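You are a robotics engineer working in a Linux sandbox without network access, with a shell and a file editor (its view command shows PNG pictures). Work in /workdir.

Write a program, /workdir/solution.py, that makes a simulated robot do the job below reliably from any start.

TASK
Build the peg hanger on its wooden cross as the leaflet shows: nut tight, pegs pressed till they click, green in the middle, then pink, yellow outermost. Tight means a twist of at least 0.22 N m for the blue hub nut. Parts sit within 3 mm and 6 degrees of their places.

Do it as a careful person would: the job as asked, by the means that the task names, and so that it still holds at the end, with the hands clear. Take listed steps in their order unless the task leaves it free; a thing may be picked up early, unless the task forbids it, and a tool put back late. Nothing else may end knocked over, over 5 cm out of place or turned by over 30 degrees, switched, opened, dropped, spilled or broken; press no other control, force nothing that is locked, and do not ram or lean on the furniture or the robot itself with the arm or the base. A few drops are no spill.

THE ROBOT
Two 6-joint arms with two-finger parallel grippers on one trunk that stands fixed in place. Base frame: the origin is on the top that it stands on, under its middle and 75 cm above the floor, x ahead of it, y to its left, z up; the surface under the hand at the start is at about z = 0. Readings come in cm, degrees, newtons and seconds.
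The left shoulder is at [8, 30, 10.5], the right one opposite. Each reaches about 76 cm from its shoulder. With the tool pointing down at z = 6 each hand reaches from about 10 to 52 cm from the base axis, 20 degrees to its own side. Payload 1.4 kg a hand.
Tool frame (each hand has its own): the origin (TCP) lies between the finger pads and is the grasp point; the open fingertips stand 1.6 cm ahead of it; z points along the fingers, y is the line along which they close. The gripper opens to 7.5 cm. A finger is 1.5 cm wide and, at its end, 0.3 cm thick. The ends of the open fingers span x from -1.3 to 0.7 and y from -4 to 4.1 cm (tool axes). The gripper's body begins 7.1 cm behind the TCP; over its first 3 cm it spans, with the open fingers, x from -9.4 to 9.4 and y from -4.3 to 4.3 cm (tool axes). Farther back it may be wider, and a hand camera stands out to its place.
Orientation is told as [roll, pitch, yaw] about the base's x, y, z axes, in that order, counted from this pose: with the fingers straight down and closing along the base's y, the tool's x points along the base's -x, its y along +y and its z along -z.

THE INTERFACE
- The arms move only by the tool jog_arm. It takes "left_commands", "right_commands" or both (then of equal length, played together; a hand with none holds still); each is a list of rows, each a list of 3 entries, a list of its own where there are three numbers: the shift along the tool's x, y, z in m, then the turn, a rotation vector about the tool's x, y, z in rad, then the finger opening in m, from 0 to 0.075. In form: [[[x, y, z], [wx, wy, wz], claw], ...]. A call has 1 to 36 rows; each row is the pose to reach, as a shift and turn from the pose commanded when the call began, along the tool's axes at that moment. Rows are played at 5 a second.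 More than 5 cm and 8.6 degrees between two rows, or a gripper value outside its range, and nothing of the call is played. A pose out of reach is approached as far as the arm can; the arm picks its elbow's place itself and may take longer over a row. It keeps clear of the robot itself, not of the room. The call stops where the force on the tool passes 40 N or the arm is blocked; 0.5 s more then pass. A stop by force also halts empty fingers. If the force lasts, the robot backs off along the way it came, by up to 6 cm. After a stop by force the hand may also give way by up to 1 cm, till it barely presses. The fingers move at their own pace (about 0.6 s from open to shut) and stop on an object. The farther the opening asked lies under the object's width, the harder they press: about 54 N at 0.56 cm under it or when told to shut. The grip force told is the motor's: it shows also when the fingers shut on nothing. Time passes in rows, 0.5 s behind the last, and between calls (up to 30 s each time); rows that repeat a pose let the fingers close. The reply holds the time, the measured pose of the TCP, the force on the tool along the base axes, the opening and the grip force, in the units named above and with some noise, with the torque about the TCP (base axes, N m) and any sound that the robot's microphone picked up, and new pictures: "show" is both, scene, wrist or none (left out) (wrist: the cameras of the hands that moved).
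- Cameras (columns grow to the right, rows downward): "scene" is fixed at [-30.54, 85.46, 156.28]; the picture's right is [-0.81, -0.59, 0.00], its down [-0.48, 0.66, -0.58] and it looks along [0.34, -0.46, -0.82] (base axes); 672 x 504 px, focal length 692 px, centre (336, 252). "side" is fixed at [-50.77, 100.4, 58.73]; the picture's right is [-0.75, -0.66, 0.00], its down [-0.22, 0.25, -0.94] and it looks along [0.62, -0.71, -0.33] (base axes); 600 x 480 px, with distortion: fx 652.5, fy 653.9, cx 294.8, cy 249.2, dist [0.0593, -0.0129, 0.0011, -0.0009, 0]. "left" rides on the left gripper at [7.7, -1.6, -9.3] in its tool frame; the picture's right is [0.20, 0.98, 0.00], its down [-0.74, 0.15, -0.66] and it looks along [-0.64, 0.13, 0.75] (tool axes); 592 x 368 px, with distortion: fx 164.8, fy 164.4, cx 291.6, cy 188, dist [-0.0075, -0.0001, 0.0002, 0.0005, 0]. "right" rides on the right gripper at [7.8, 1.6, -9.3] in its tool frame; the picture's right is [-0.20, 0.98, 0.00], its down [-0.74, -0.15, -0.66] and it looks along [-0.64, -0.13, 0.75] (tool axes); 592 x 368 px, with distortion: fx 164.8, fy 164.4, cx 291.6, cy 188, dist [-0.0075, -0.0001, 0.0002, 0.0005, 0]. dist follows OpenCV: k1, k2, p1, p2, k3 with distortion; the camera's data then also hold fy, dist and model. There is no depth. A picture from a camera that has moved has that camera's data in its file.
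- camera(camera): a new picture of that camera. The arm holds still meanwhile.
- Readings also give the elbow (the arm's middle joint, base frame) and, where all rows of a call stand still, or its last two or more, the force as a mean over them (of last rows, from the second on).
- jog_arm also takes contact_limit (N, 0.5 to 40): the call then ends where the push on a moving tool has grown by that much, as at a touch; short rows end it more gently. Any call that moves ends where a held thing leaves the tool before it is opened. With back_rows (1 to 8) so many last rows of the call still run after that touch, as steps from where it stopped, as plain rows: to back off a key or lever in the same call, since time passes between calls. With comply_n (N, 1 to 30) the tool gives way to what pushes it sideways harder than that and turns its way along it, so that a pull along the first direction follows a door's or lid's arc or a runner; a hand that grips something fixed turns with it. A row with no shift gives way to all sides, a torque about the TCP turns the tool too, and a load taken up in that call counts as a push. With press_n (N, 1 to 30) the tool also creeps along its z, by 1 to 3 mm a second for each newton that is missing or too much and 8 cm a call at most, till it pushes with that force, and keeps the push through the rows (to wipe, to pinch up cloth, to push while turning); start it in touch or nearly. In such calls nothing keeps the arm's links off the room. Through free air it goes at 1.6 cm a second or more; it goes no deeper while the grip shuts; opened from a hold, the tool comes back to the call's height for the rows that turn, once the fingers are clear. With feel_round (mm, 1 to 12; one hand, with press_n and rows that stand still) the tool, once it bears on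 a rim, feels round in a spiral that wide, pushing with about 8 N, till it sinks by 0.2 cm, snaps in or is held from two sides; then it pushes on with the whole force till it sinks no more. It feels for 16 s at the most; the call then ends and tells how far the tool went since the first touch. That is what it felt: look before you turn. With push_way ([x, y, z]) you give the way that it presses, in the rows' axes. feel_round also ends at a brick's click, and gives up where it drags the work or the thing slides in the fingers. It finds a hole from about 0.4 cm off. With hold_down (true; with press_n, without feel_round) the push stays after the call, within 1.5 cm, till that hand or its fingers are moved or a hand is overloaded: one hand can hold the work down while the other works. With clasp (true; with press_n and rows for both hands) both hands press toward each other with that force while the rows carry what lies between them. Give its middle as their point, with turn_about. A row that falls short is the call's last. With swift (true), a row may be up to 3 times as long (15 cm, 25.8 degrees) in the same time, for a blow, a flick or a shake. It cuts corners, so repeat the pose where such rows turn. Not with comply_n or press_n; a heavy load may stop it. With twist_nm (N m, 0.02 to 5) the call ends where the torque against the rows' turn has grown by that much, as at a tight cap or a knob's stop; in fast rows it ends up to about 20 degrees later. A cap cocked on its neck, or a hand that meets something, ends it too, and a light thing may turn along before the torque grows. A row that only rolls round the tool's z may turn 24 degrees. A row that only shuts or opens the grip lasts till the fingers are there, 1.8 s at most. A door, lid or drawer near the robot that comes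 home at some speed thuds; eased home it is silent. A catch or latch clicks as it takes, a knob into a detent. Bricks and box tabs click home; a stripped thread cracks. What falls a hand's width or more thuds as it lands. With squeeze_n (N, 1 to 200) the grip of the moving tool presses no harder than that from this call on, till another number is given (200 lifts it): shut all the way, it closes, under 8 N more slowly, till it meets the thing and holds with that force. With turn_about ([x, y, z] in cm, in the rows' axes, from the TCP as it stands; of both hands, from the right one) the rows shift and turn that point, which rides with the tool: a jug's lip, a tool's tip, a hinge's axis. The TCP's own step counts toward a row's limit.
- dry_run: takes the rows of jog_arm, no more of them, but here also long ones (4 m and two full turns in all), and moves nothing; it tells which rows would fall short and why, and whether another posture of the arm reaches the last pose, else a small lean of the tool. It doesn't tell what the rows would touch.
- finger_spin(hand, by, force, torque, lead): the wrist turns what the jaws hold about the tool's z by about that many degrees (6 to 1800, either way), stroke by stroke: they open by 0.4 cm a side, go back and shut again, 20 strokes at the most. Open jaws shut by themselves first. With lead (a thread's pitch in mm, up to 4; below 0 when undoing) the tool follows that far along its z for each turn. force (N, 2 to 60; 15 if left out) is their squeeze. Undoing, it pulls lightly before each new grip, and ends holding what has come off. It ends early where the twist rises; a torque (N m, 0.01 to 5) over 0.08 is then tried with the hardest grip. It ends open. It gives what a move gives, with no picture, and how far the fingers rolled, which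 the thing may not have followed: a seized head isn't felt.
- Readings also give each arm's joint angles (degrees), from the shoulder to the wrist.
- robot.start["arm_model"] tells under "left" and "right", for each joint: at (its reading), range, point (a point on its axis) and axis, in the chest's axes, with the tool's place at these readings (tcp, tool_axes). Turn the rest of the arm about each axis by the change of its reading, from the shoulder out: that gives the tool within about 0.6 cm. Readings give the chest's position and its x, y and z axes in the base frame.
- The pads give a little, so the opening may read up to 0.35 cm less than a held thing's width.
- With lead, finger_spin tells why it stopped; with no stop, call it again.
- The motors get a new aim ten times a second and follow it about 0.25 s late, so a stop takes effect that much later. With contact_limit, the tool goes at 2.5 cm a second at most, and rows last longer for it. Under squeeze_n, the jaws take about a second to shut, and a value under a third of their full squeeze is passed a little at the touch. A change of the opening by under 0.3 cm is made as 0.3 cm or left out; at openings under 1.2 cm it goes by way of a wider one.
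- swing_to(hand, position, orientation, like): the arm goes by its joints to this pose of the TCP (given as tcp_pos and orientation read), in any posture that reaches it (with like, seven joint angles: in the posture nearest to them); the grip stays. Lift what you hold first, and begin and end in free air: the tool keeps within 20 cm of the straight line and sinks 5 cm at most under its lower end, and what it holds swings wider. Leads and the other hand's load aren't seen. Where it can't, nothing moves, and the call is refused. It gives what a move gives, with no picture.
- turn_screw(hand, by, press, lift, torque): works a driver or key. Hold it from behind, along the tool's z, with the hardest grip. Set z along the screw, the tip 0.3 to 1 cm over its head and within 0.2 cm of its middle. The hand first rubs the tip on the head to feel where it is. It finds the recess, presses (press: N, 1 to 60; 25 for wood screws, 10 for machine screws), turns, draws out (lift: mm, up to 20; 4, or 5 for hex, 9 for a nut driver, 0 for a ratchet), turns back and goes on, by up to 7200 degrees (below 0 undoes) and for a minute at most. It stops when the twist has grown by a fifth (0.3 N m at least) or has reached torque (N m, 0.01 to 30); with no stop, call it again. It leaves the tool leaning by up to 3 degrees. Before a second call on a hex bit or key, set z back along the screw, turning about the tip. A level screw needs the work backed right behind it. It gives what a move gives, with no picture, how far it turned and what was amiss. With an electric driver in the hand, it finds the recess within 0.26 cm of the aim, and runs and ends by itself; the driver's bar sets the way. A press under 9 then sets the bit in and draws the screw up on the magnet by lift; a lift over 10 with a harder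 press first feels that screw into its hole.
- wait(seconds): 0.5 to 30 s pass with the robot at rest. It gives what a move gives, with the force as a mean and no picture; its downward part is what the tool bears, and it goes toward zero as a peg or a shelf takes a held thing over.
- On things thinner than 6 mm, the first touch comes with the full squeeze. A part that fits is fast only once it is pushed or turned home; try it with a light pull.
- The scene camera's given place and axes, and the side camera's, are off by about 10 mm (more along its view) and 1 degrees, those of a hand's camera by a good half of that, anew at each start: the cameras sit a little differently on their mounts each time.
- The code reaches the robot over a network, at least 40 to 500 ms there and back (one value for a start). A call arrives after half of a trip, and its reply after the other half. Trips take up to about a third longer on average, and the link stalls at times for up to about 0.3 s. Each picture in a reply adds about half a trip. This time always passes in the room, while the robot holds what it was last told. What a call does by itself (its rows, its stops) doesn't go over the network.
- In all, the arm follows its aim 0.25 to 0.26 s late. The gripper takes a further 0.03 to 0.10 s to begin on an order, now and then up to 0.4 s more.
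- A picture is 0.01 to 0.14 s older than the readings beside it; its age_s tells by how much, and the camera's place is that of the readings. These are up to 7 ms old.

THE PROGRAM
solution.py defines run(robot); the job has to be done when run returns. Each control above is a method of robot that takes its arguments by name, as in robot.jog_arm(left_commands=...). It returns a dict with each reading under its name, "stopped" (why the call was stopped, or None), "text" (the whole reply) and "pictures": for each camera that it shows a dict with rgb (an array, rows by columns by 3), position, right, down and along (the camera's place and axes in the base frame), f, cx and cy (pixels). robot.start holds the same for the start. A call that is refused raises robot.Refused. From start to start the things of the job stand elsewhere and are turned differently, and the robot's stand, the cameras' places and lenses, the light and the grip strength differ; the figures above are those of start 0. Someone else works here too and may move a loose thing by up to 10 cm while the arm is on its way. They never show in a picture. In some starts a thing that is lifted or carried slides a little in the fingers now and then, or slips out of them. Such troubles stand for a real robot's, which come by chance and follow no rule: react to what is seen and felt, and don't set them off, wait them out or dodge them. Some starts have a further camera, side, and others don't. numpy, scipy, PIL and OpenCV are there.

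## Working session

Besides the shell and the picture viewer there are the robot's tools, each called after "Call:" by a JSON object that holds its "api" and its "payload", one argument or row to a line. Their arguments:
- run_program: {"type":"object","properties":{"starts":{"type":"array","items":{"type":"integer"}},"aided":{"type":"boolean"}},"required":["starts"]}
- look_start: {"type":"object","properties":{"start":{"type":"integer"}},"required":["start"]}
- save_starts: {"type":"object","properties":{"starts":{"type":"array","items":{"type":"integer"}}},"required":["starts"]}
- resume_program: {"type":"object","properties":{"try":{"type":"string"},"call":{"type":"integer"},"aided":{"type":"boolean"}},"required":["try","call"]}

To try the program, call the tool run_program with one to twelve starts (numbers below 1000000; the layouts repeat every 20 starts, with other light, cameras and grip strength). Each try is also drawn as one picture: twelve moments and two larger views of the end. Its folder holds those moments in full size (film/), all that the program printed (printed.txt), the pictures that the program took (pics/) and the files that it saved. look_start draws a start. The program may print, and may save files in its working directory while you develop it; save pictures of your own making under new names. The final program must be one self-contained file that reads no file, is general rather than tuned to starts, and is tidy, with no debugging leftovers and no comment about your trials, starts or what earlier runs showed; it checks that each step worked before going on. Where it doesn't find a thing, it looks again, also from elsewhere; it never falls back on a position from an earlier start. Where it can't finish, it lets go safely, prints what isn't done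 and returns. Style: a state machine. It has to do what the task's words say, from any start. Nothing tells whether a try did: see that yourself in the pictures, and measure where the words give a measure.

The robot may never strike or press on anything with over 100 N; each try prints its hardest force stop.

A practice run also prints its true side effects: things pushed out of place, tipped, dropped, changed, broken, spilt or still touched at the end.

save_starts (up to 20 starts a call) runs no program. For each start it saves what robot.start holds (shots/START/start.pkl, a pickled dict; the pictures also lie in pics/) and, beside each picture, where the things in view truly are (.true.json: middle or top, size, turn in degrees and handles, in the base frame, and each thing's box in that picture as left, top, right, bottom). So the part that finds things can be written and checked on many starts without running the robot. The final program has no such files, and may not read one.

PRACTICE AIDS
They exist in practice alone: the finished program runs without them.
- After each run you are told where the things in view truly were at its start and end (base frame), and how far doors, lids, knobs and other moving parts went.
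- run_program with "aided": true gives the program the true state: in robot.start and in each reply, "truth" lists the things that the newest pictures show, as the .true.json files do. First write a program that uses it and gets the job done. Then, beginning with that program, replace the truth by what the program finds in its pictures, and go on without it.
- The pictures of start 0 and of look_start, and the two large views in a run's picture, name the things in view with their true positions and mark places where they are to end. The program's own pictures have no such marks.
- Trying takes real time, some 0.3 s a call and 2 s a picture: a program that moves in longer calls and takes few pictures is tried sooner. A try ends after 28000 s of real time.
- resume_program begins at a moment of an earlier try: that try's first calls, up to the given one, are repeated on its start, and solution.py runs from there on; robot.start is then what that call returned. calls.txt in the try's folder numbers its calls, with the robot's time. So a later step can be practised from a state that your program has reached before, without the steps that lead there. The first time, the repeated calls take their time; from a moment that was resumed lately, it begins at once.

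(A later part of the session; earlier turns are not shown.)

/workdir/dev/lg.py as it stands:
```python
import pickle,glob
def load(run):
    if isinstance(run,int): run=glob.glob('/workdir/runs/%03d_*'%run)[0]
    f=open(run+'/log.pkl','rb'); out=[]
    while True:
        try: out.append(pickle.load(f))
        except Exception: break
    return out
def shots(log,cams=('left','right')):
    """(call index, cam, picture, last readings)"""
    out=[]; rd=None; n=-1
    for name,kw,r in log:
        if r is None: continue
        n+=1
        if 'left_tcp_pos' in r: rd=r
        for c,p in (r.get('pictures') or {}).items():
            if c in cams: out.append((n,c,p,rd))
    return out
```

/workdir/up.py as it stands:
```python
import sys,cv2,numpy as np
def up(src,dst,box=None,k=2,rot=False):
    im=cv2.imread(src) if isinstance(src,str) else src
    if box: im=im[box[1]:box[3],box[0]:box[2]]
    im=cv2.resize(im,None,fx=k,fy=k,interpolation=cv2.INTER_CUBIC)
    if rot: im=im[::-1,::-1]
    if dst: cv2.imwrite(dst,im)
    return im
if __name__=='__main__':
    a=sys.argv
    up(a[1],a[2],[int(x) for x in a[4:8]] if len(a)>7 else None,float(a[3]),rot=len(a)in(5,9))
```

View /workdir/v/a.png

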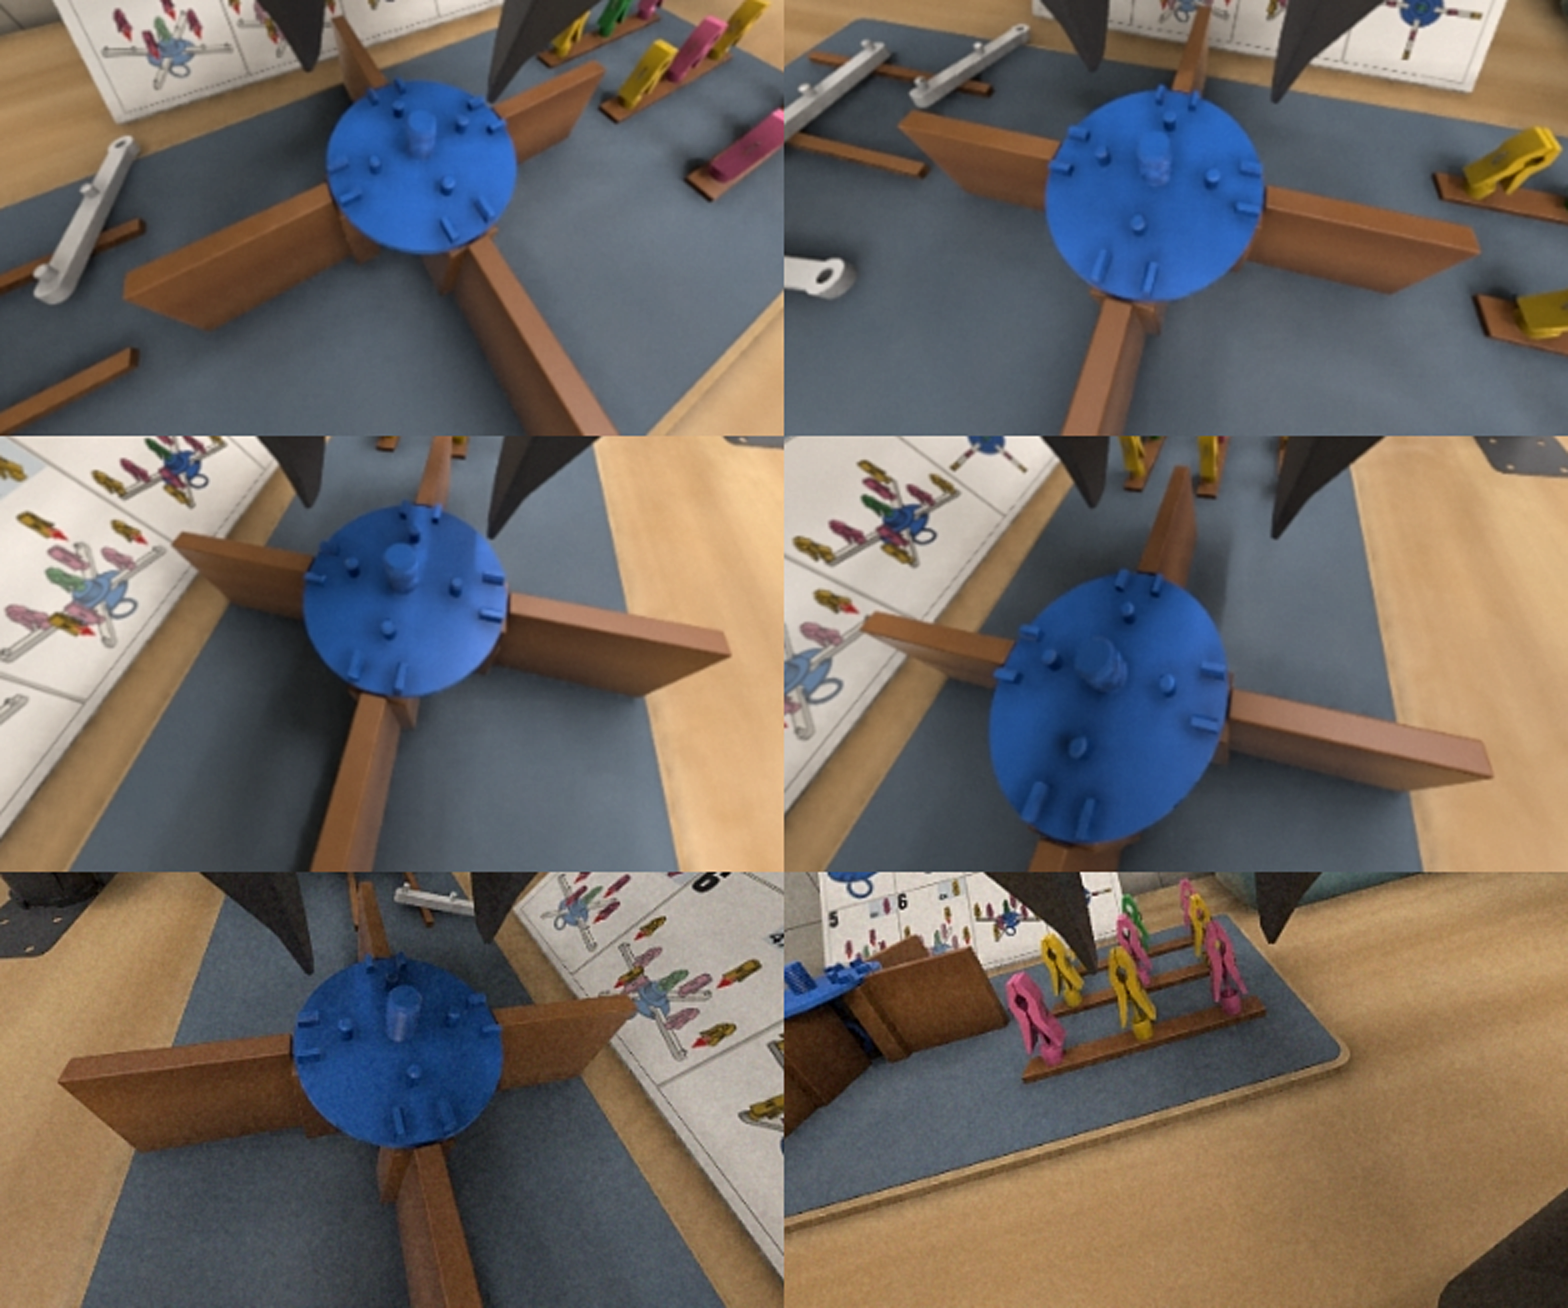

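```bash
cd /workdir; mkdir -p src; cat > src/10_geom.py <<'E'
# ---------------------------------------------------------------------------
# Poses (4 x 4 matrices, centimetres)
# ---------------------------------------------------------------------------
EX, EY, EZ = np.eye(3)
TOOL_DOWN = np.diag([-1.0, 1.0, -1.0])


def unit(v):
    return v / np.linalg.norm(v, axis=-1, keepdims=True)


def rot(axis, degrees):
    return Rotation.from_rotvec(unit(np.asarray(axis, float)) * np.radians(degrees)).as_matrix()


def pose(position=(0, 0, 0), turn=None):
    out = np.eye(4)
    out[:3, 3] = position
    if turn is not None:
        out[:3, :3] = turn
    return out


def inverse(a):
    return pose(-a[:3, :3].T @ a[:3, 3], a[:3, :3].T)


def apply(a, points):
    return np.asarray(points, float) @ a[:3, :3].T + a[:3, 3]


def from_twist(x):
    return pose(x[:3], Rotation.from_rotvec(x[3:]).as_matrix())


def to_twist(a):
    return np.r_[a[:3, 3], Rotation.from_matrix(a[:3, :3]).as_rotvec()]


def shifted(a, shift):
    return pose(a[:3, 3] + shift, a[:3, :3])


def gap(a, b):
    """Distance (cm) and angle (degrees) between two poses."""
    x = to_twist(inverse(a) @ b)
    return np.linalg.norm(x[:3]), np.degrees(np.linalg.norm(x[3:]))


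def angle(u, v):
    return np.degrees(np.arccos(np.clip(unit(u) @ unit(v), -1, 1)))


def heading(v):
    return np.degrees(np.arctan2(v[1], v[0]))


def wrap(degrees):
    return (degrees + 180) % 360 - 180


def spread(cm, degrees):
    """Information matrix of a pose that is known this well along and about its own axes."""
    return np.diag(1 / np.r_[np.ones(3) * cm, np.ones(3) * np.radians(degrees)] ** 2)


# ---------------------------------------------------------------------------
# Shapes: unions of convex solids
# ---------------------------------------------------------------------------
TABLE, MAT, WOOD, BLUE, WHITE, PINK, YELLOW, GREEN, DARK, OTHER = range(10)


def loft(lower, upper, colour, traced=True):
    """Convex solid between two polygons; only traced solids lend their outline to a fit."""
    return np.asarray(lower, float), np.asarray(upper, float), colour, traced


def prism(outline, z0, z1, colour, traced=True):
    outline = np.asarray(outline, float)
    one = np.ones((len(outline), 1))
    return loft(np.hstack([outline, z0 * one]), np.hstack([outline, z1 * one]), colour, traced)


def box(x0, x1, y0, y1, z0, z1, colour, traced=True):
    return prism([(x0, y0), (x1, y0), (x1, y1), (x0, y1)], z0, z1, colour, traced)


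def arc(x, y, radius, start=0, sweep=360, n=12):
    a = np.radians(start + np.linspace(0, sweep, n, endpoint=sweep < 360))
    return np.c_[x + radius * np.cos(a), y + radius * np.sin(a)]


def rounded(x0, x1, y0, y1, r):
    return np.vstack([arc(x1 - r, y1 - r, r, 0, 90, 4), arc(x0 + r, y1 - r, r, 90, 90, 4),
                      arc(x0 + r, y0 + r, r, 180, 90, 4), arc(x1 - r, y0 + r, r, 270, 90, 4)])


def moved(solid, a):
    return (apply(a, solid[0]), apply(a, solid[1])) + solid[2:]


class Shape:
    """Convex solids as planes (for rays and clearances) and as points along their edges."""

    def __init__(self, solids, spacing=0.2):
        corners, normals, offsets, first, edges = [], [], [], [], []
        for index, (lower, upper, _, traced) in enumerate(solids):
            n, v, f = len(lower), len(corners), len(normals)
            middle = (lower.mean(0) + upper.mean(0)) / 2
            faces = [lower[[0, n // 3, 2 * n // 3]], upper[[0, n // 3, 2 * n // 3]]]
            faces += [np.array([lower[k], lower[(k + 1) % n], upper[k]]) for k in range(n)]
            for a, b, c in faces:
                normal = unit(np.cross(b - a, c - a))
                normal *= np.sign(normal @ (a - middle))
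                normals.append(normal)
                offsets.append(normal @ a)
            corners += list(lower) + list(upper)
            first.append(f)
            for k in range(n if traced else 0):
                j, side = (k + 1) % n, f + 2 + k
                edges += [(v + k, v + j, f, side, index), (v + n + k, v + n + j, f + 1, side, index),
                          (v + j, v + n + j, side, f + 2 + j, index)]
        self.corners, self.normals, self.offsets = np.array(corners), np.array(normals), np.array(offsets)
        self.first = np.array(first)
        self.colours = np.array([s[2] for s in solids])
        self.middle = (self.corners.min(0) + self.corners.max(0)) / 2
        self.radius = np.linalg.norm(self.corners - self.middle, axis=1).max()
        edges = np.array(edges, int).reshape(-1, 5)
        span = self.corners[edges[:, 1]] - self.corners[edges[:, 0]]
        counts = np.maximum(1, np.round(np.linalg.norm(span, axis=1) / spacing)).astype(int)
        self.edges = np.repeat(edges, counts, axis=0)
        self.share = np.concatenate([(np.arange(c) + 0.5) / c for c in counts] or [np.zeros(0)])
        span = np.repeat(span, counts, axis=0)
        self.points = self.corners[self.edges[:, 0]] + self.share[:, None] * span
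        self.tangents = unit(span)

    def cast(self, origin, rays):
        """Distance along each unit ray to the first solid (inf for a miss), and that solid."""
        distance, solid = np.full(len(rays), np.inf), np.zeros(len(rays), int)
        to_middle = self.middle - origin
        along = rays @ to_middle
        near = np.flatnonzero(to_middle @ to_middle - np.maximum(along, 0) ** 2 < self.radius ** 2)
        if len(near):
            slope = (rays[near] @ self.normals.T).astype(np.float32)
            slope[slope == 0] = 1e-9
            t = (self.offsets - self.normals @ origin).astype(np.float32) / slope
            enter = np.maximum.reduceat(np.where(slope < 0, t, -np.inf), self.first, axis=1)
            leave = np.minimum.reduceat(np.where(slope > 0, t, np.inf), self.first, axis=1)
            enter[(enter >= leave) | (enter <= 0)] = np.inf
            distance[near], solid[near] = enter.min(1), enter.argmin(1)
        return distance, solid

    def distance(self, points):
        """A lower bound of each point's distance to the shape (negative inside)."""
        beyond = points @ self.normals.T - self.offsets
        return np.maximum.reduceat(beyond, self.first, axis=1).min(1)
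E
cat > src/00_head.py <<'E'
import itertools

import cv2
import numpy as np
from scipy import ndimage
from scipy.spatial.transform import Rotation
E
python3 - <<'E'
import sys; sys.path.insert(0,'dev')
import lg,cv2,numpy as np
from up import up
S=lg.shots(lg.load(3))
def g(i): return np.ascontiguousarray(S[i][2]['rgb'][:,:,::-1])
a=[g(i)[130:368,140:440] for i in (3,11,4,12)]
im=cv2.convertScaleAbs(cv2.resize(np.vstack([np.hstack(a[i:i+2]) for i in (0,2)]),None,fx=2.5,fy=2.5,interpolation=cv2.INTER_CUBIC),alpha=1.8)
cv2.imwrite('v/a.png',im)
print([(S[i][3]['right_width'],S[i][3]['left_width']) for i in range(3,13)])
cv2.imwrite('v/b.png',cv2.convertScaleAbs(up(g(39),None,(330,70,470,190),8,True),alpha=1.5))
E
```

```text
[(7.51, 7.51), (7.51, 7.51), (5.0, 7.51), (5.0, 5.0), (3.0, 5.0), (3.0, 3.0), (1.19, 3.0), (1.19, 1.19), (0.0, 1.19), (0.0, 0.0)]
```

View /workdir/v/a.png

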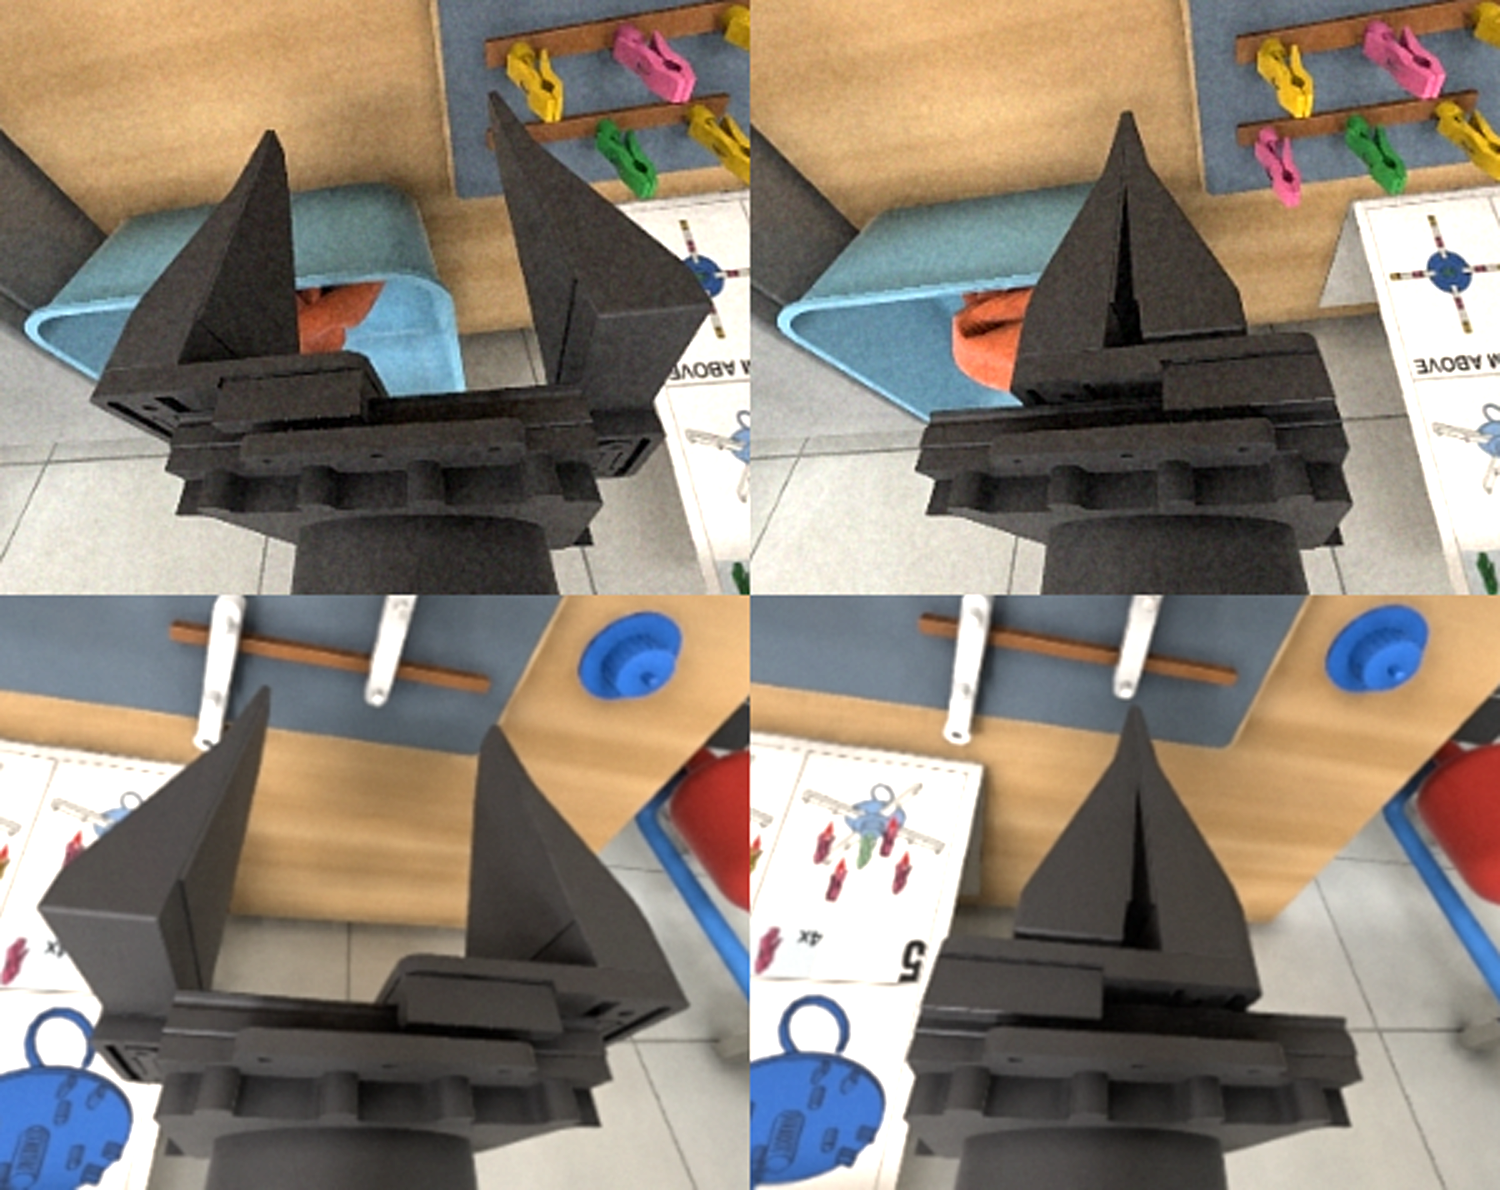

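```bash
cd /workdir; cat > src/30_vision.py <<'E'
# ---------------------------------------------------------------------------
# Vision: outlines of known shapes are matched to colour edges
# ---------------------------------------------------------------------------
# Per colour: mean and deviation of log(R/G), log(B/G) and log brightness.
COLOUR_MEAN = np.array([
    [0.25, -0.40, 4.85], [-0.12, 0.10, 4.35], [0.48, -0.48, 4.25], [-0.80, 0.58, 4.25],
    [0.03, -0.04, 5.05], [0.72, 0.35, 4.55], [0.25, -1.45, 4.55], [-1.10, -0.70, 3.95],
    [0.04, -0.02, 3.75]])
COLOUR_DEV = np.array([
    [0.06, 0.09, 0.35], [0.07, 0.07, 0.35], [0.12, 0.16, 0.55], [0.28, 0.16, 0.50],
    [0.05, 0.06, 0.30], [0.20, 0.15, 0.45], [0.10, 0.38, 0.45], [0.35, 0.25, 0.45],
    [0.06, 0.07, 0.35]])


def tint(rgb):
    log = np.log(rgb + 6.0)
    return np.stack([log[..., 0] - log[..., 1], log[..., 2] - log[..., 1],
                     np.log(rgb.mean(-1) + 6.0)], -1)


def sample(image, pixels):
    flat = pixels.reshape(-1, pixels.shape[-2], 2).astype(np.float32)
    out = cv2.remap(image, flat[..., 0], flat[..., 1], cv2.INTER_LINEAR, borderMode=cv2.BORDER_REPLICATE)
    return out.reshape(pixels.shape[:-1] + image.shape[2:])


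class Picture:
    """An undistorted picture. `pose` is the camera's, in whatever frame the bodies are given."""

    def __init__(self, data, balance=None):
        self.focal = np.array([data['f'], data.get('fy', data['f'])])
        self.centre = np.array([data['cx'], data['cy']])
        rgb = np.asarray(data['rgb'], np.float32)
        self.size = np.array(rgb.shape[1::-1])
        if data.get('dist') is not None:
            k = np.array([[self.focal[0], 0, self.centre[0]], [0, self.focal[1], self.centre[1]], [0, 0, 1]])
            maps = cv2.initUndistortRectifyMap(k, np.asarray(data['dist'], float), None, k,
                                               rgb.shape[1::-1], cv2.CV_32FC1)
            rgb = cv2.remap(rgb, *maps, cv2.INTER_CUBIC, borderMode=cv2.BORDER_REPLICATE).clip(0, 255)
        self.rgb = rgb
        axes = np.array([data['right'], data['down'], data['along']]).T
        self.told = pose(data['position'], Rotation.from_matrix(axes).as_matrix())
        self.pose = self.told
        self.balance = np.zeros(3) if balance is None else balance

    def project(self, seen):
        """Pixels of points that are given in the camera's frame."""
        return seen[..., :2] / np.maximum(seen[..., 2:], 1e-3) * self.focal + self.centre - PIXEL_ORIGIN

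    def pixels(self, points):
        return self.project(apply(inverse(self.pose), points))

    def rays(self, pixels):
        flat = (pixels + PIXEL_ORIGIN - self.centre) / self.focal
        return unit(np.concatenate([flat, np.ones_like(flat[..., :1])], -1)) @ self.pose[:3, :3].T

    def inside(self, pixels, margin=0):
        return ((pixels >= margin) & (pixels <= self.size - 1 - margin)).all(-1)

    def on_level(self, pixels, height):
        """Where the rays through these pixels meet a level plane."""
        rays, origin = self.rays(pixels), self.pose[:3, 3]
        return origin + rays * ((height - origin[2]) / np.minimum(rays[..., 2:], -1e-3))

    def chances(self, rgb):
        """Chance of each colour class (the last: none of them) for these RGB values."""
        z = (tint(rgb)[..., None, :] - self.balance - COLOUR_MEAN) / COLOUR_DEV
        like = (1 + (z * z).sum(-1) / 8) ** -5.5 / COLOUR_DEV.prod(1) ** 0.5
        like = np.concatenate([like, np.full_like(like[..., :1], 0.02)], -1)
        return like / like.sum(-1, keepdims=True)

    def render(self, bodies, pixels):
        """Distance, colour and body index of what the model shows at these pixels."""
        rays, origin = self.rays(pixels), self.pose[:3, 3]
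        depth = np.full(len(rays), np.inf)
        colour, owner = np.full(len(rays), OTHER), np.full(len(rays), -1)
        for index, (shape, place) in enumerate(bodies):
            distance, solid = shape.cast(apply(inverse(place), origin), rays @ place[:3, :3])
            nearer = distance < depth
            depth[nearer], colour[nearer], owner[nearer] = distance[nearer], shape.colours[solid[nearer]], index
        return depth, colour, owner

    def outline(self, bodies, index, spacing):
        """Visible outline of one body: edge point numbers, pixels, outward normals, both colours."""
        shape, place = bodies[index]
        to_camera = inverse(self.pose) @ place
        facing = shape.normals @ inverse(to_camera)[:3, 3] > shape.offsets
        ids = np.flatnonzero(facing[shape.edges[:, 2]] != facing[shape.edges[:, 3]])
        seen = apply(to_camera, shape.points[ids])
        pixels = self.project(seen)
        keep = np.flatnonzero((seen[:, 2] > 1.5) & self.inside(pixels, 4))
        cells = np.c_[pixels[keep] // spacing, shape.edges[ids[keep], 4]].astype(int) @ [1, 1000, 1000000]
        keep = keep[np.unique(cells, return_index=True)[1]]
        ids, seen, pixels = ids[keep], seen[keep], pixels[keep]
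        along = self.project(seen + 0.01 * shape.tangents[ids] @ to_camera[:3, :3].T) - pixels
        normals = unit(np.c_[along[:, 1], -along[:, 0]] + 1e-12)
        behind = np.where(facing[shape.edges[ids, 2]], shape.edges[ids, 3], shape.edges[ids, 2])
        front = shape.edges[ids, 2] + shape.edges[ids, 3] - behind
        outward = (shape.normals[front] + shape.normals[behind]) @ to_camera[:3, :3].T
        grazing = unit(np.cross(seen, shape.tangents[ids] @ to_camera[:3, :3].T))
        grazing *= np.sign((grazing * outward).sum(1))[:, None]
        normals *= np.sign(((self.project(seen + 0.01 * grazing) - pixels) * normals).sum(1))[:, None]
        probes = pixels[:, None] + np.array([-2.0, -0.4, 0.4, 2.2])[:, None] * normals[:, None]
        depth, colour, owner = (a.reshape(-1, 4) for a in self.render(bodies, probes.reshape(-1, 2)))
        range_ = np.linalg.norm(seen, axis=1)
        own = shape.colours[shape.edges[ids, 4]]
        keep = ((owner[:, 1] == index) & (colour[:, 0] == own) & (colour[:, 1] == own)
                & (colour[:, 2] != own) & (colour[:, 3] == colour[:, 2]) & (depth[:, 2] > range_ - 0.6)
                & (depth[:, 1] > range_ - 2.0))
        return ids[keep], pixels[keep], normals[keep], own[keep], colour[keep, 2]

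    def match(self, bodies, index, reach, spacing=4):
        """Seek each outline point's edge within `reach` pixels. Weight 0 marks a miss."""
        ids, pixels, normals, inner, outer = self.outline(bodies, index, spacing)
        count = len(ids)
        if not count:
            return ids, pixels, normals, np.zeros(0)
        half = int(np.ceil(reach * 2))
        steps = np.arange(-half - 5, half + 6) / 2
        line = pixels[:, None] + steps[:, None] * normals[:, None]
        side = normals[:, None, ::-1] * [1, -1]
        rgb = sum(sample(self.rgb, line + k * side) for k in (-1, 0, 1)) / 3
        rgb = ndimage.uniform_filter1d(rgb, 3, axis=1, mode='nearest'), rgb
        chance, rows = self.chances(rgb[0]), np.arange(count)
        is_inner = chance[rows, :, inner]
        is_outer = np.where((outer == OTHER)[:, None], 1 - is_inner, chance[rows, :, outer])
        before, after = slice(1, -9), slice(9, -1)
        score = (np.maximum(is_inner[:, before] - is_inner[:, after], 0)
                 * (0.25 + 0.75 * np.maximum(is_outer[:, after] - is_outer[:, before], 0)))
        jump = np.linalg.norm(rgb[0][:, 7:-3] - rgb[0][:, 3:-7], axis=2)
        best = (score * np.sqrt(jump) * (1 - 0.4 * (steps[5:-5] / max(reach, 3)) ** 2)).argmax(1)
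        window = rgb[1][rows[:, None], best[:, None] + np.arange(11)]
        a, b = window[:, :2].mean(1), window[:, -2:].mean(1)
        contrast = np.linalg.norm(a - b, axis=1) + 1e-6
        cover = ((window[:, 2:9] - b[:, None]) * (a - b)[:, None]).sum(2) / contrast[:, None] ** 2
        offset = steps[5 + best] + 0.5 * cover.clip(-0.15, 1.15).sum(1) - 1.75
        weight = np.where(score[rows, best] > 0.12, np.minimum(score[rows, best] * 2, 1), 0)
        return ids, pixels + offset[:, None] * normals, normals, weight * np.minimum(contrast / 20, 1)


PIXEL_ORIGIN = 0.0
E
cat > dev/par.py <<'E'
# parametric shapes for measuring dimensions
D0=dict(bx0=-13.5,bx1=13.5,by0=-36,by1=36,br=1.0,bz=0.8,f0=4.7,f1=13.2,fw=0.5,fz=8.2,p0=3.0,p1=4.6,pw=1.0,pz=7.8,
 hr=4.6,hz0=7.8,hz1=8.2,sr=0.7,sz=10.6,rx=-0.5,rdx=7.0,rw=0.8,ry0=-33,ry1=-17,rz=1.3,l0=0.2,l1=7.2,lw=0.4,ly0=15.5,ly1=34,lz=1.7)
def board_solids(d):
    g=type('g',(),d)
    s=[prism(rounded(g.bx0,g.bx1,g.by0,g.by1,g.br),0.79,g.bz,MAT)]
    for k in range(4):
        T=pose(turn=rot(EZ,90*k))
        s+=[moved(box(g.f0,g.f1,-g.fw,g.fw,0.8,g.fz,WOOD),T),moved(box(g.p0,g.p1,-g.pw,g.pw,0.8,g.pz,WOOD),T)]
    s+=[prism(arc(0,0,g.hr,n=40),g.hz0,g.hz1,BLUE),prism(arc(0,0,g.sr,n=12),g.hz1,g.sz,BLUE)]
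    for k in (-1,0,1):
        x=g.rx+k*g.rdx; s.append(box(x-g.rw,x+g.rw,g.ry0,g.ry1,0.8,g.rz,WOOD))
    for x in (g.l0,g.l1): s.append(box(x-g.lw,x+g.lw,g.ly0,g.ly1,0.8,g.lz,WOOD))
    return s
E
cat > dev/dv.py <<'E'
import glob,sys,pickle,json
sys.path.insert(0,'/workdir/dev'); sys.path.insert(0,'/workdir')
for _f in sorted(glob.glob('/workdir/src/*.py')):
    exec(compile(open(_f).read(),_f,'exec'))
import lg
np.set_printoptions(precision=2,suppress=True,linewidth=170)
def draw(pic,bodies,which=None,k=2,reach=0,gain=1.3,box=None):
    im=cv2.resize((pic.rgb[...,::-1]*gain).clip(0,255).astype(np.uint8),None,fx=k,fy=k,interpolation=cv2.INTER_CUBIC)
    for i in (range(len(bodies)) if which is None else which):
        ids,px,n,a,b=pic.outline(bodies,i,2)
        for p in px: cv2.circle(im,tuple(int(round(((v+.5)*k-.5)*8)) for v in p),5,(0,0,255),-1,cv2.LINE_AA,3)
        if reach:
            ids,px,n,w=pic.match(bodies,i,reach)
            for p in px[w>0]: cv2.circle(im,tuple(int(round(((v+.5)*k-.5)*8)) for v in p),6,(0,255,0),-1,cv2.LINE_AA,3)
    if box: im=im[int(box[1]*k):int(box[3]*k),int(box[0]*k):int(box[2]*k)]
    return np.ascontiguousarray(im[::-1,::-1]) if pic.size[1]==368 else im
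def sheet(ims,cols,path='/workdir/v/a.png'):
    h=max(i.shape[0] for i in ims); w=max(i.shape[1] for i in ims)
    ims=[cv2.copyMakeBorder(i,0,h-i.shape[0],0,w-i.shape[1],0) for i in ims]
    while len(ims)%cols: ims.append(ims[0]*0)
    cv2.imwrite(path,np.vstack([np.hstack(ims[i:i+cols]) for i in range(0,len(ims),cols)]))
def tool_read(rd,side):
    return pose(rd[side+'_tcp_pos'],Rotation.from_euler('xyz',rd[side+'_orientation'],degrees=True).as_matrix()@TOOL_DOWN)
E
cat > dev/t1.py <<'E'
exec(open('/workdir/dev/dv.py').read()); exec(open('/workdir/dev/par.py').read())
S=lg.shots(lg.load(3))
B=[(Shape(board_solids(D0),0.3),pose((35,4,0))),(Shape([box(5,58,-60,60,-1,0,TABLE,False)]),pose())]
sheet([draw(Picture(S[i][2]),B,k=1.4,reach=8) for i in (13,19,20,29,35,38)],2)
for s in (0,1,2):
    d=pickle.load(open(f'shots/{s}/start.pkl','rb'))
    for c in ('left','right'): print(to_twist(inverse(tool_read(d,c))@Picture(d['pictures'][c]).told))
E
python3 dev/t1.py
```

```text
[ 7.68 -1.69 -9.34 -0.6  -0.49  1.3 ]
[ 7.73  1.58 -9.35 -0.51 -0.63  1.69]
[ 7.86 -1.62 -9.38 -0.6  -0.49  1.3 ]
[ 7.8   1.66 -9.38 -0.52 -0.63  1.69]
[ 7.65 -1.53 -9.39 -0.6  -0.49  1.3 ]
[ 7.66  1.57 -9.37 -0.52 -0.63  1.69]
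```

View /workdir/v/a.png

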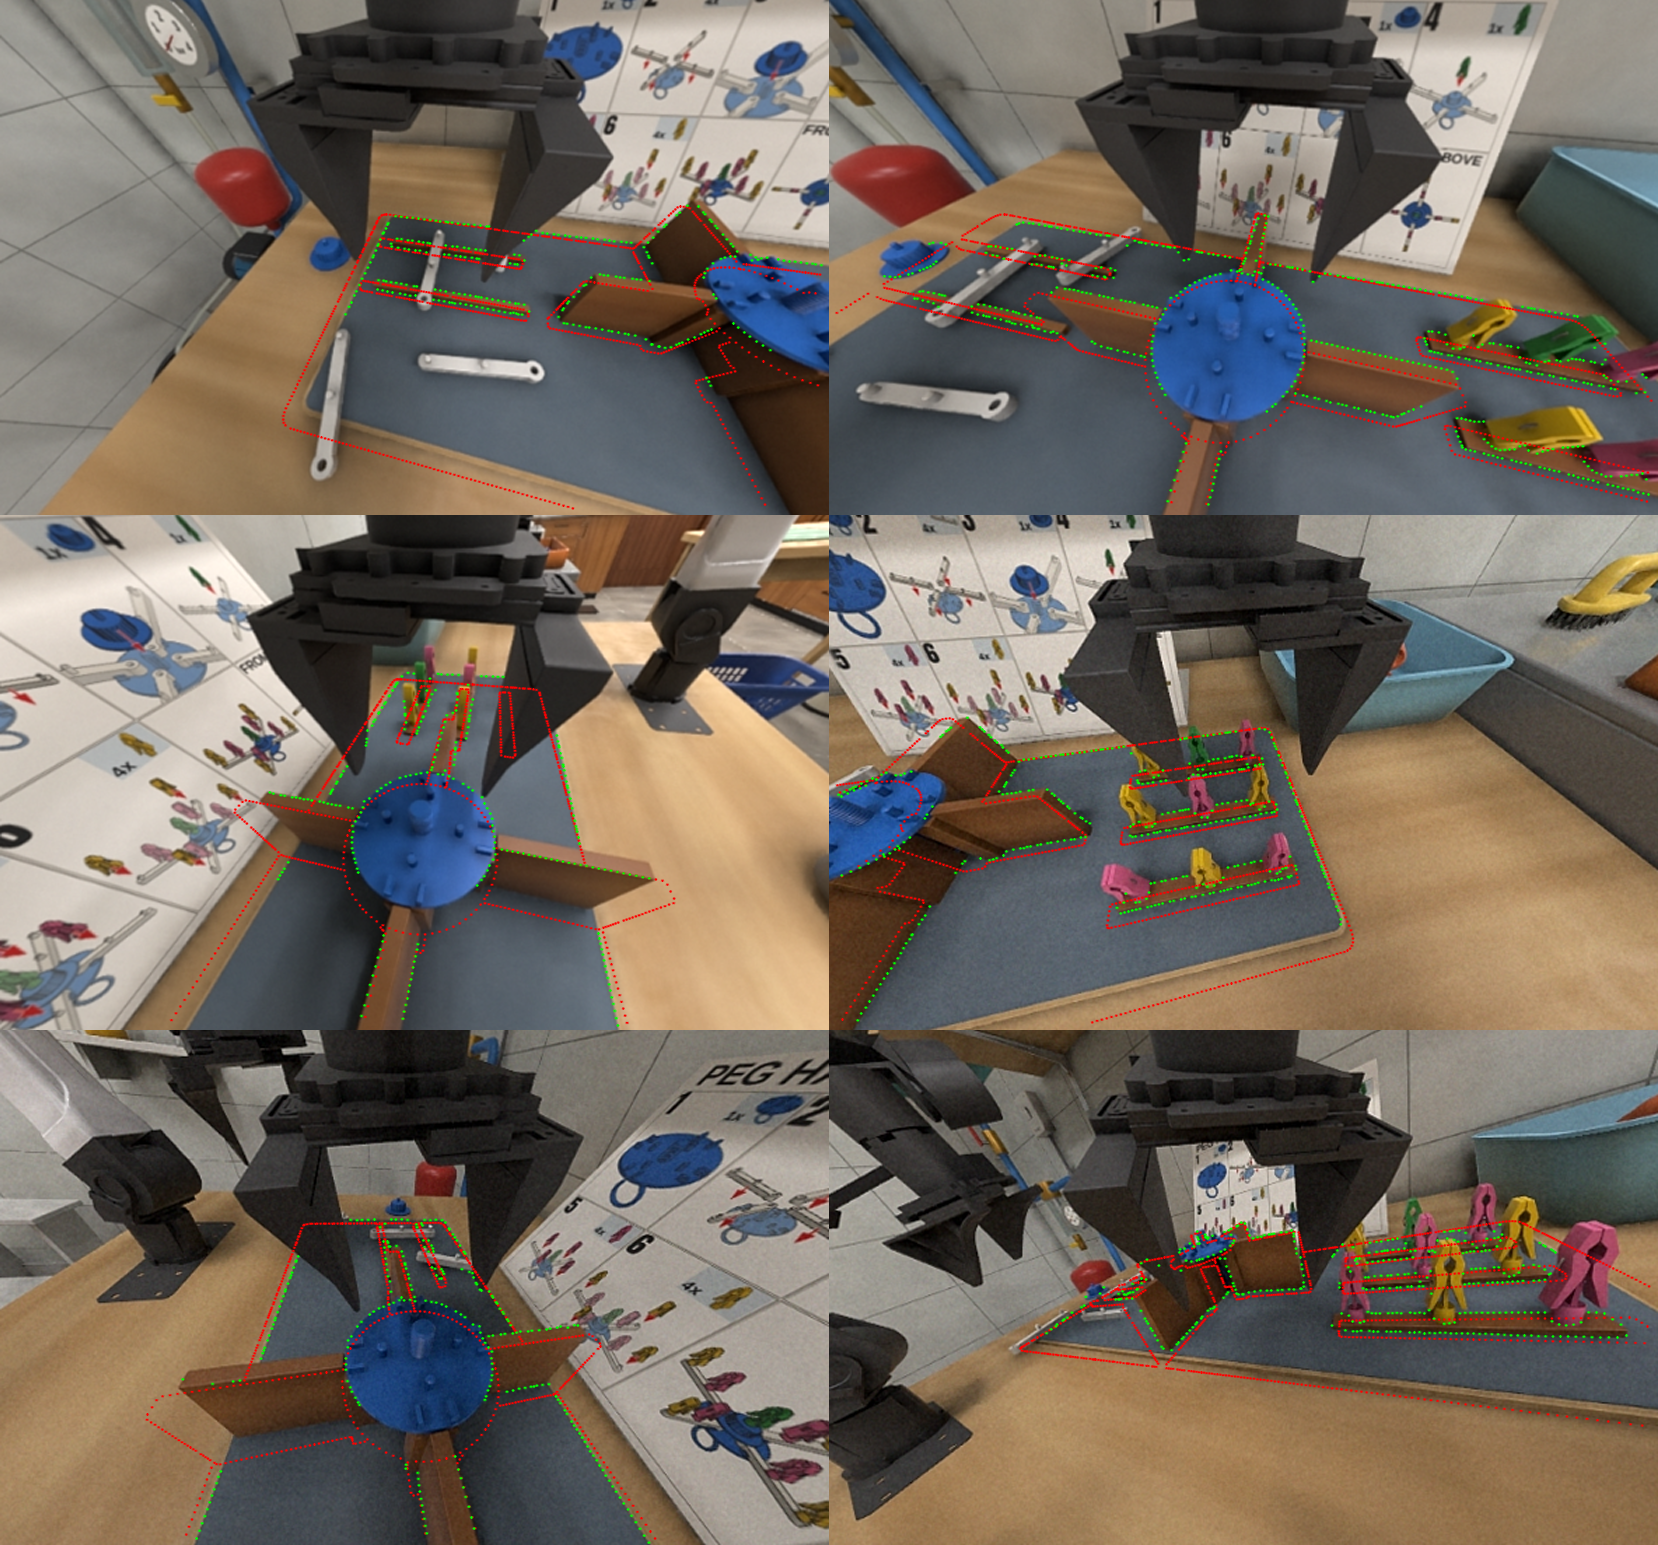

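```bash
cd /workdir; cat >> src/30_vision.py <<'E'


class Fit:
    """Pose of a rigid group of bodies that best explains the pictures.

    views: (picture, the other bodies in it). The prior is `place`, known as well as `info`
    says about the axes of `frame`. The first `traced` bodies of the group are matched.
    """

    def __init__(self, views, group, place, info, frame=None, reaches=(8, 4, 2.5), traced=1,
                 spacing=3, start=None):
        frame = place if frame is None else frame
        rest = inverse(frame) @ place
        x = np.zeros(6) if start is None else to_twist(inverse(frame) @ start @ inverse(rest))
        for reach in reaches:
            now, found = frame @ from_twist(x) @ rest, []
            for picture, others in views:
                bodies = [(shape, now @ local) for shape, local in group] + others
                parts = [picture.match(bodies, k, reach, spacing) for k in range(traced)]
                points = np.vstack([apply(rest @ group[k][1], group[k][0].points[part[0]])
                                    for k, part in enumerate(parts)])
                found.append((picture, points, *(np.concatenate([p[j] for p in parts]) for j in (1, 2, 3))))
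            for scale in np.geomspace(max(reach / 2, 0.7), max(reach / 8, 0.45), 5):
                miss, slope, weight = (np.concatenate(a) for a in zip(*(self._misses(frame, x, *f) for f in found)))
                trust = weight / (1 + (miss / scale) ** 2) ** 1.5 / max(scale, 0.8) ** 2
                self.info = info + slope.T @ (slope * trust[:, None])
                x = x - np.linalg.solve(self.info, slope.T @ (trust * miss) + info @ x)
        self.place, self.twist = frame @ from_twist(x) @ rest, x
        self.hits = int(((weight > 0.1) & (np.abs(miss) < 1.0)).sum())
        self.support = self.hits / max(len(miss), 1)
        self.surprise = np.sqrt(x @ info @ x)

    @staticmethod
    def _misses(frame, x, picture, points, pixels, normals, weight):
        to_camera = inverse(picture.pose) @ frame
        turned = points @ from_twist(x)[:3, :3].T
        seen = apply(to_camera, turned + x[:3])
        scaled = normals * picture.focal / seen[:, 2:]
        pull = np.c_[scaled, -(scaled * seen[:, :2]).sum(1) / seen[:, 2]] @ to_camera[:3, :3]
        return ((picture.project(seen) - pixels) * normals).sum(1), np.hstack([pull, np.cross(turned, pull)]), weight
E
cat >> dev/par.py <<'E'
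F0=dict(ax0=-0.3,ax1=0.3,ay1=0.15,az=1.6, bx0=-0.9,bx1=0.55,by1=0.45, cx0=-2.2,cx1=0.8,cy0=0.05,cy1=1.7, dx0=-4.3,dx1=1.2,dy0=0.3,dy1=3.1,dz=-6.3)
def finger_solids(d,w):
    g=type('g',(),d)
    sec=[(g.az,g.ax0,g.ax1,0,g.ay1),(0.0,g.bx0,g.bx1,0,g.by1),(-3,g.cx0,g.cx1,g.cy0,g.cy1),(g.dz,g.dx0,g.dx1,g.dy0,g.dy1)]
    s=[]
    for sg in (1,-1):
        r=[[(x0,sg*(w/2+y0),z),(x1,sg*(w/2+y0),z),(x1,sg*(w/2+y1),z),(x0,sg*(w/2+y1),z)] for z,x0,x1,y0,y1 in sec]
        s+=[loft(r[k],r[k+1],DARK) for k in range(3)]
    s.append(box(-8,0.5,-6,6,-12,-6.3,DARK,False))
    return s
P0=dict(sr=0.6,s1=1.2,tw=0.65,hw=0.35,mw=0.8,mz=4.3,ww=0.75,wz=3.0,lw=1.05,lz=1.2,li=0.8,top=6.2)
def peg_solids(d,col):
    g=type('g',(),d)
    T=pose(turn=np.array([[1,0,0],[0,0,-1],[0,1,0.]]))
    s=[prism(arc(0,0,g.sr,n=12),0,g.s1,col)]
    s.append(moved(prism([(-g.hw,g.top),(-g.mw,g.mz),(-g.ww,g.wz),(g.ww,g.wz),(g.mw,g.mz),(g.hw,g.top)],-g.tw,g.tw,col),T))
    for sg in (1,-1):
        s.append(moved(prism([(sg*g.ww,g.wz),(sg*g.lw,g.lz),(sg*g.li,g.lz),(0,g.wz)],-g.tw,g.tw,col),T))
    return s
E
python3 - <<'E'
exec(open('/workdir/dev/dv.py').read())
S=lg.shots(lg.load(3))
from up import up
g=lambda i:np.ascontiguousarray(S[i][2]['rgb'][::-1,::-1,::-1])
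cv2.imwrite('v/b.png',cv2.convertScaleAbs(up(g(38),None,(410,110,580,230),8),alpha=1.5))
E
```

```text
(no output)
```

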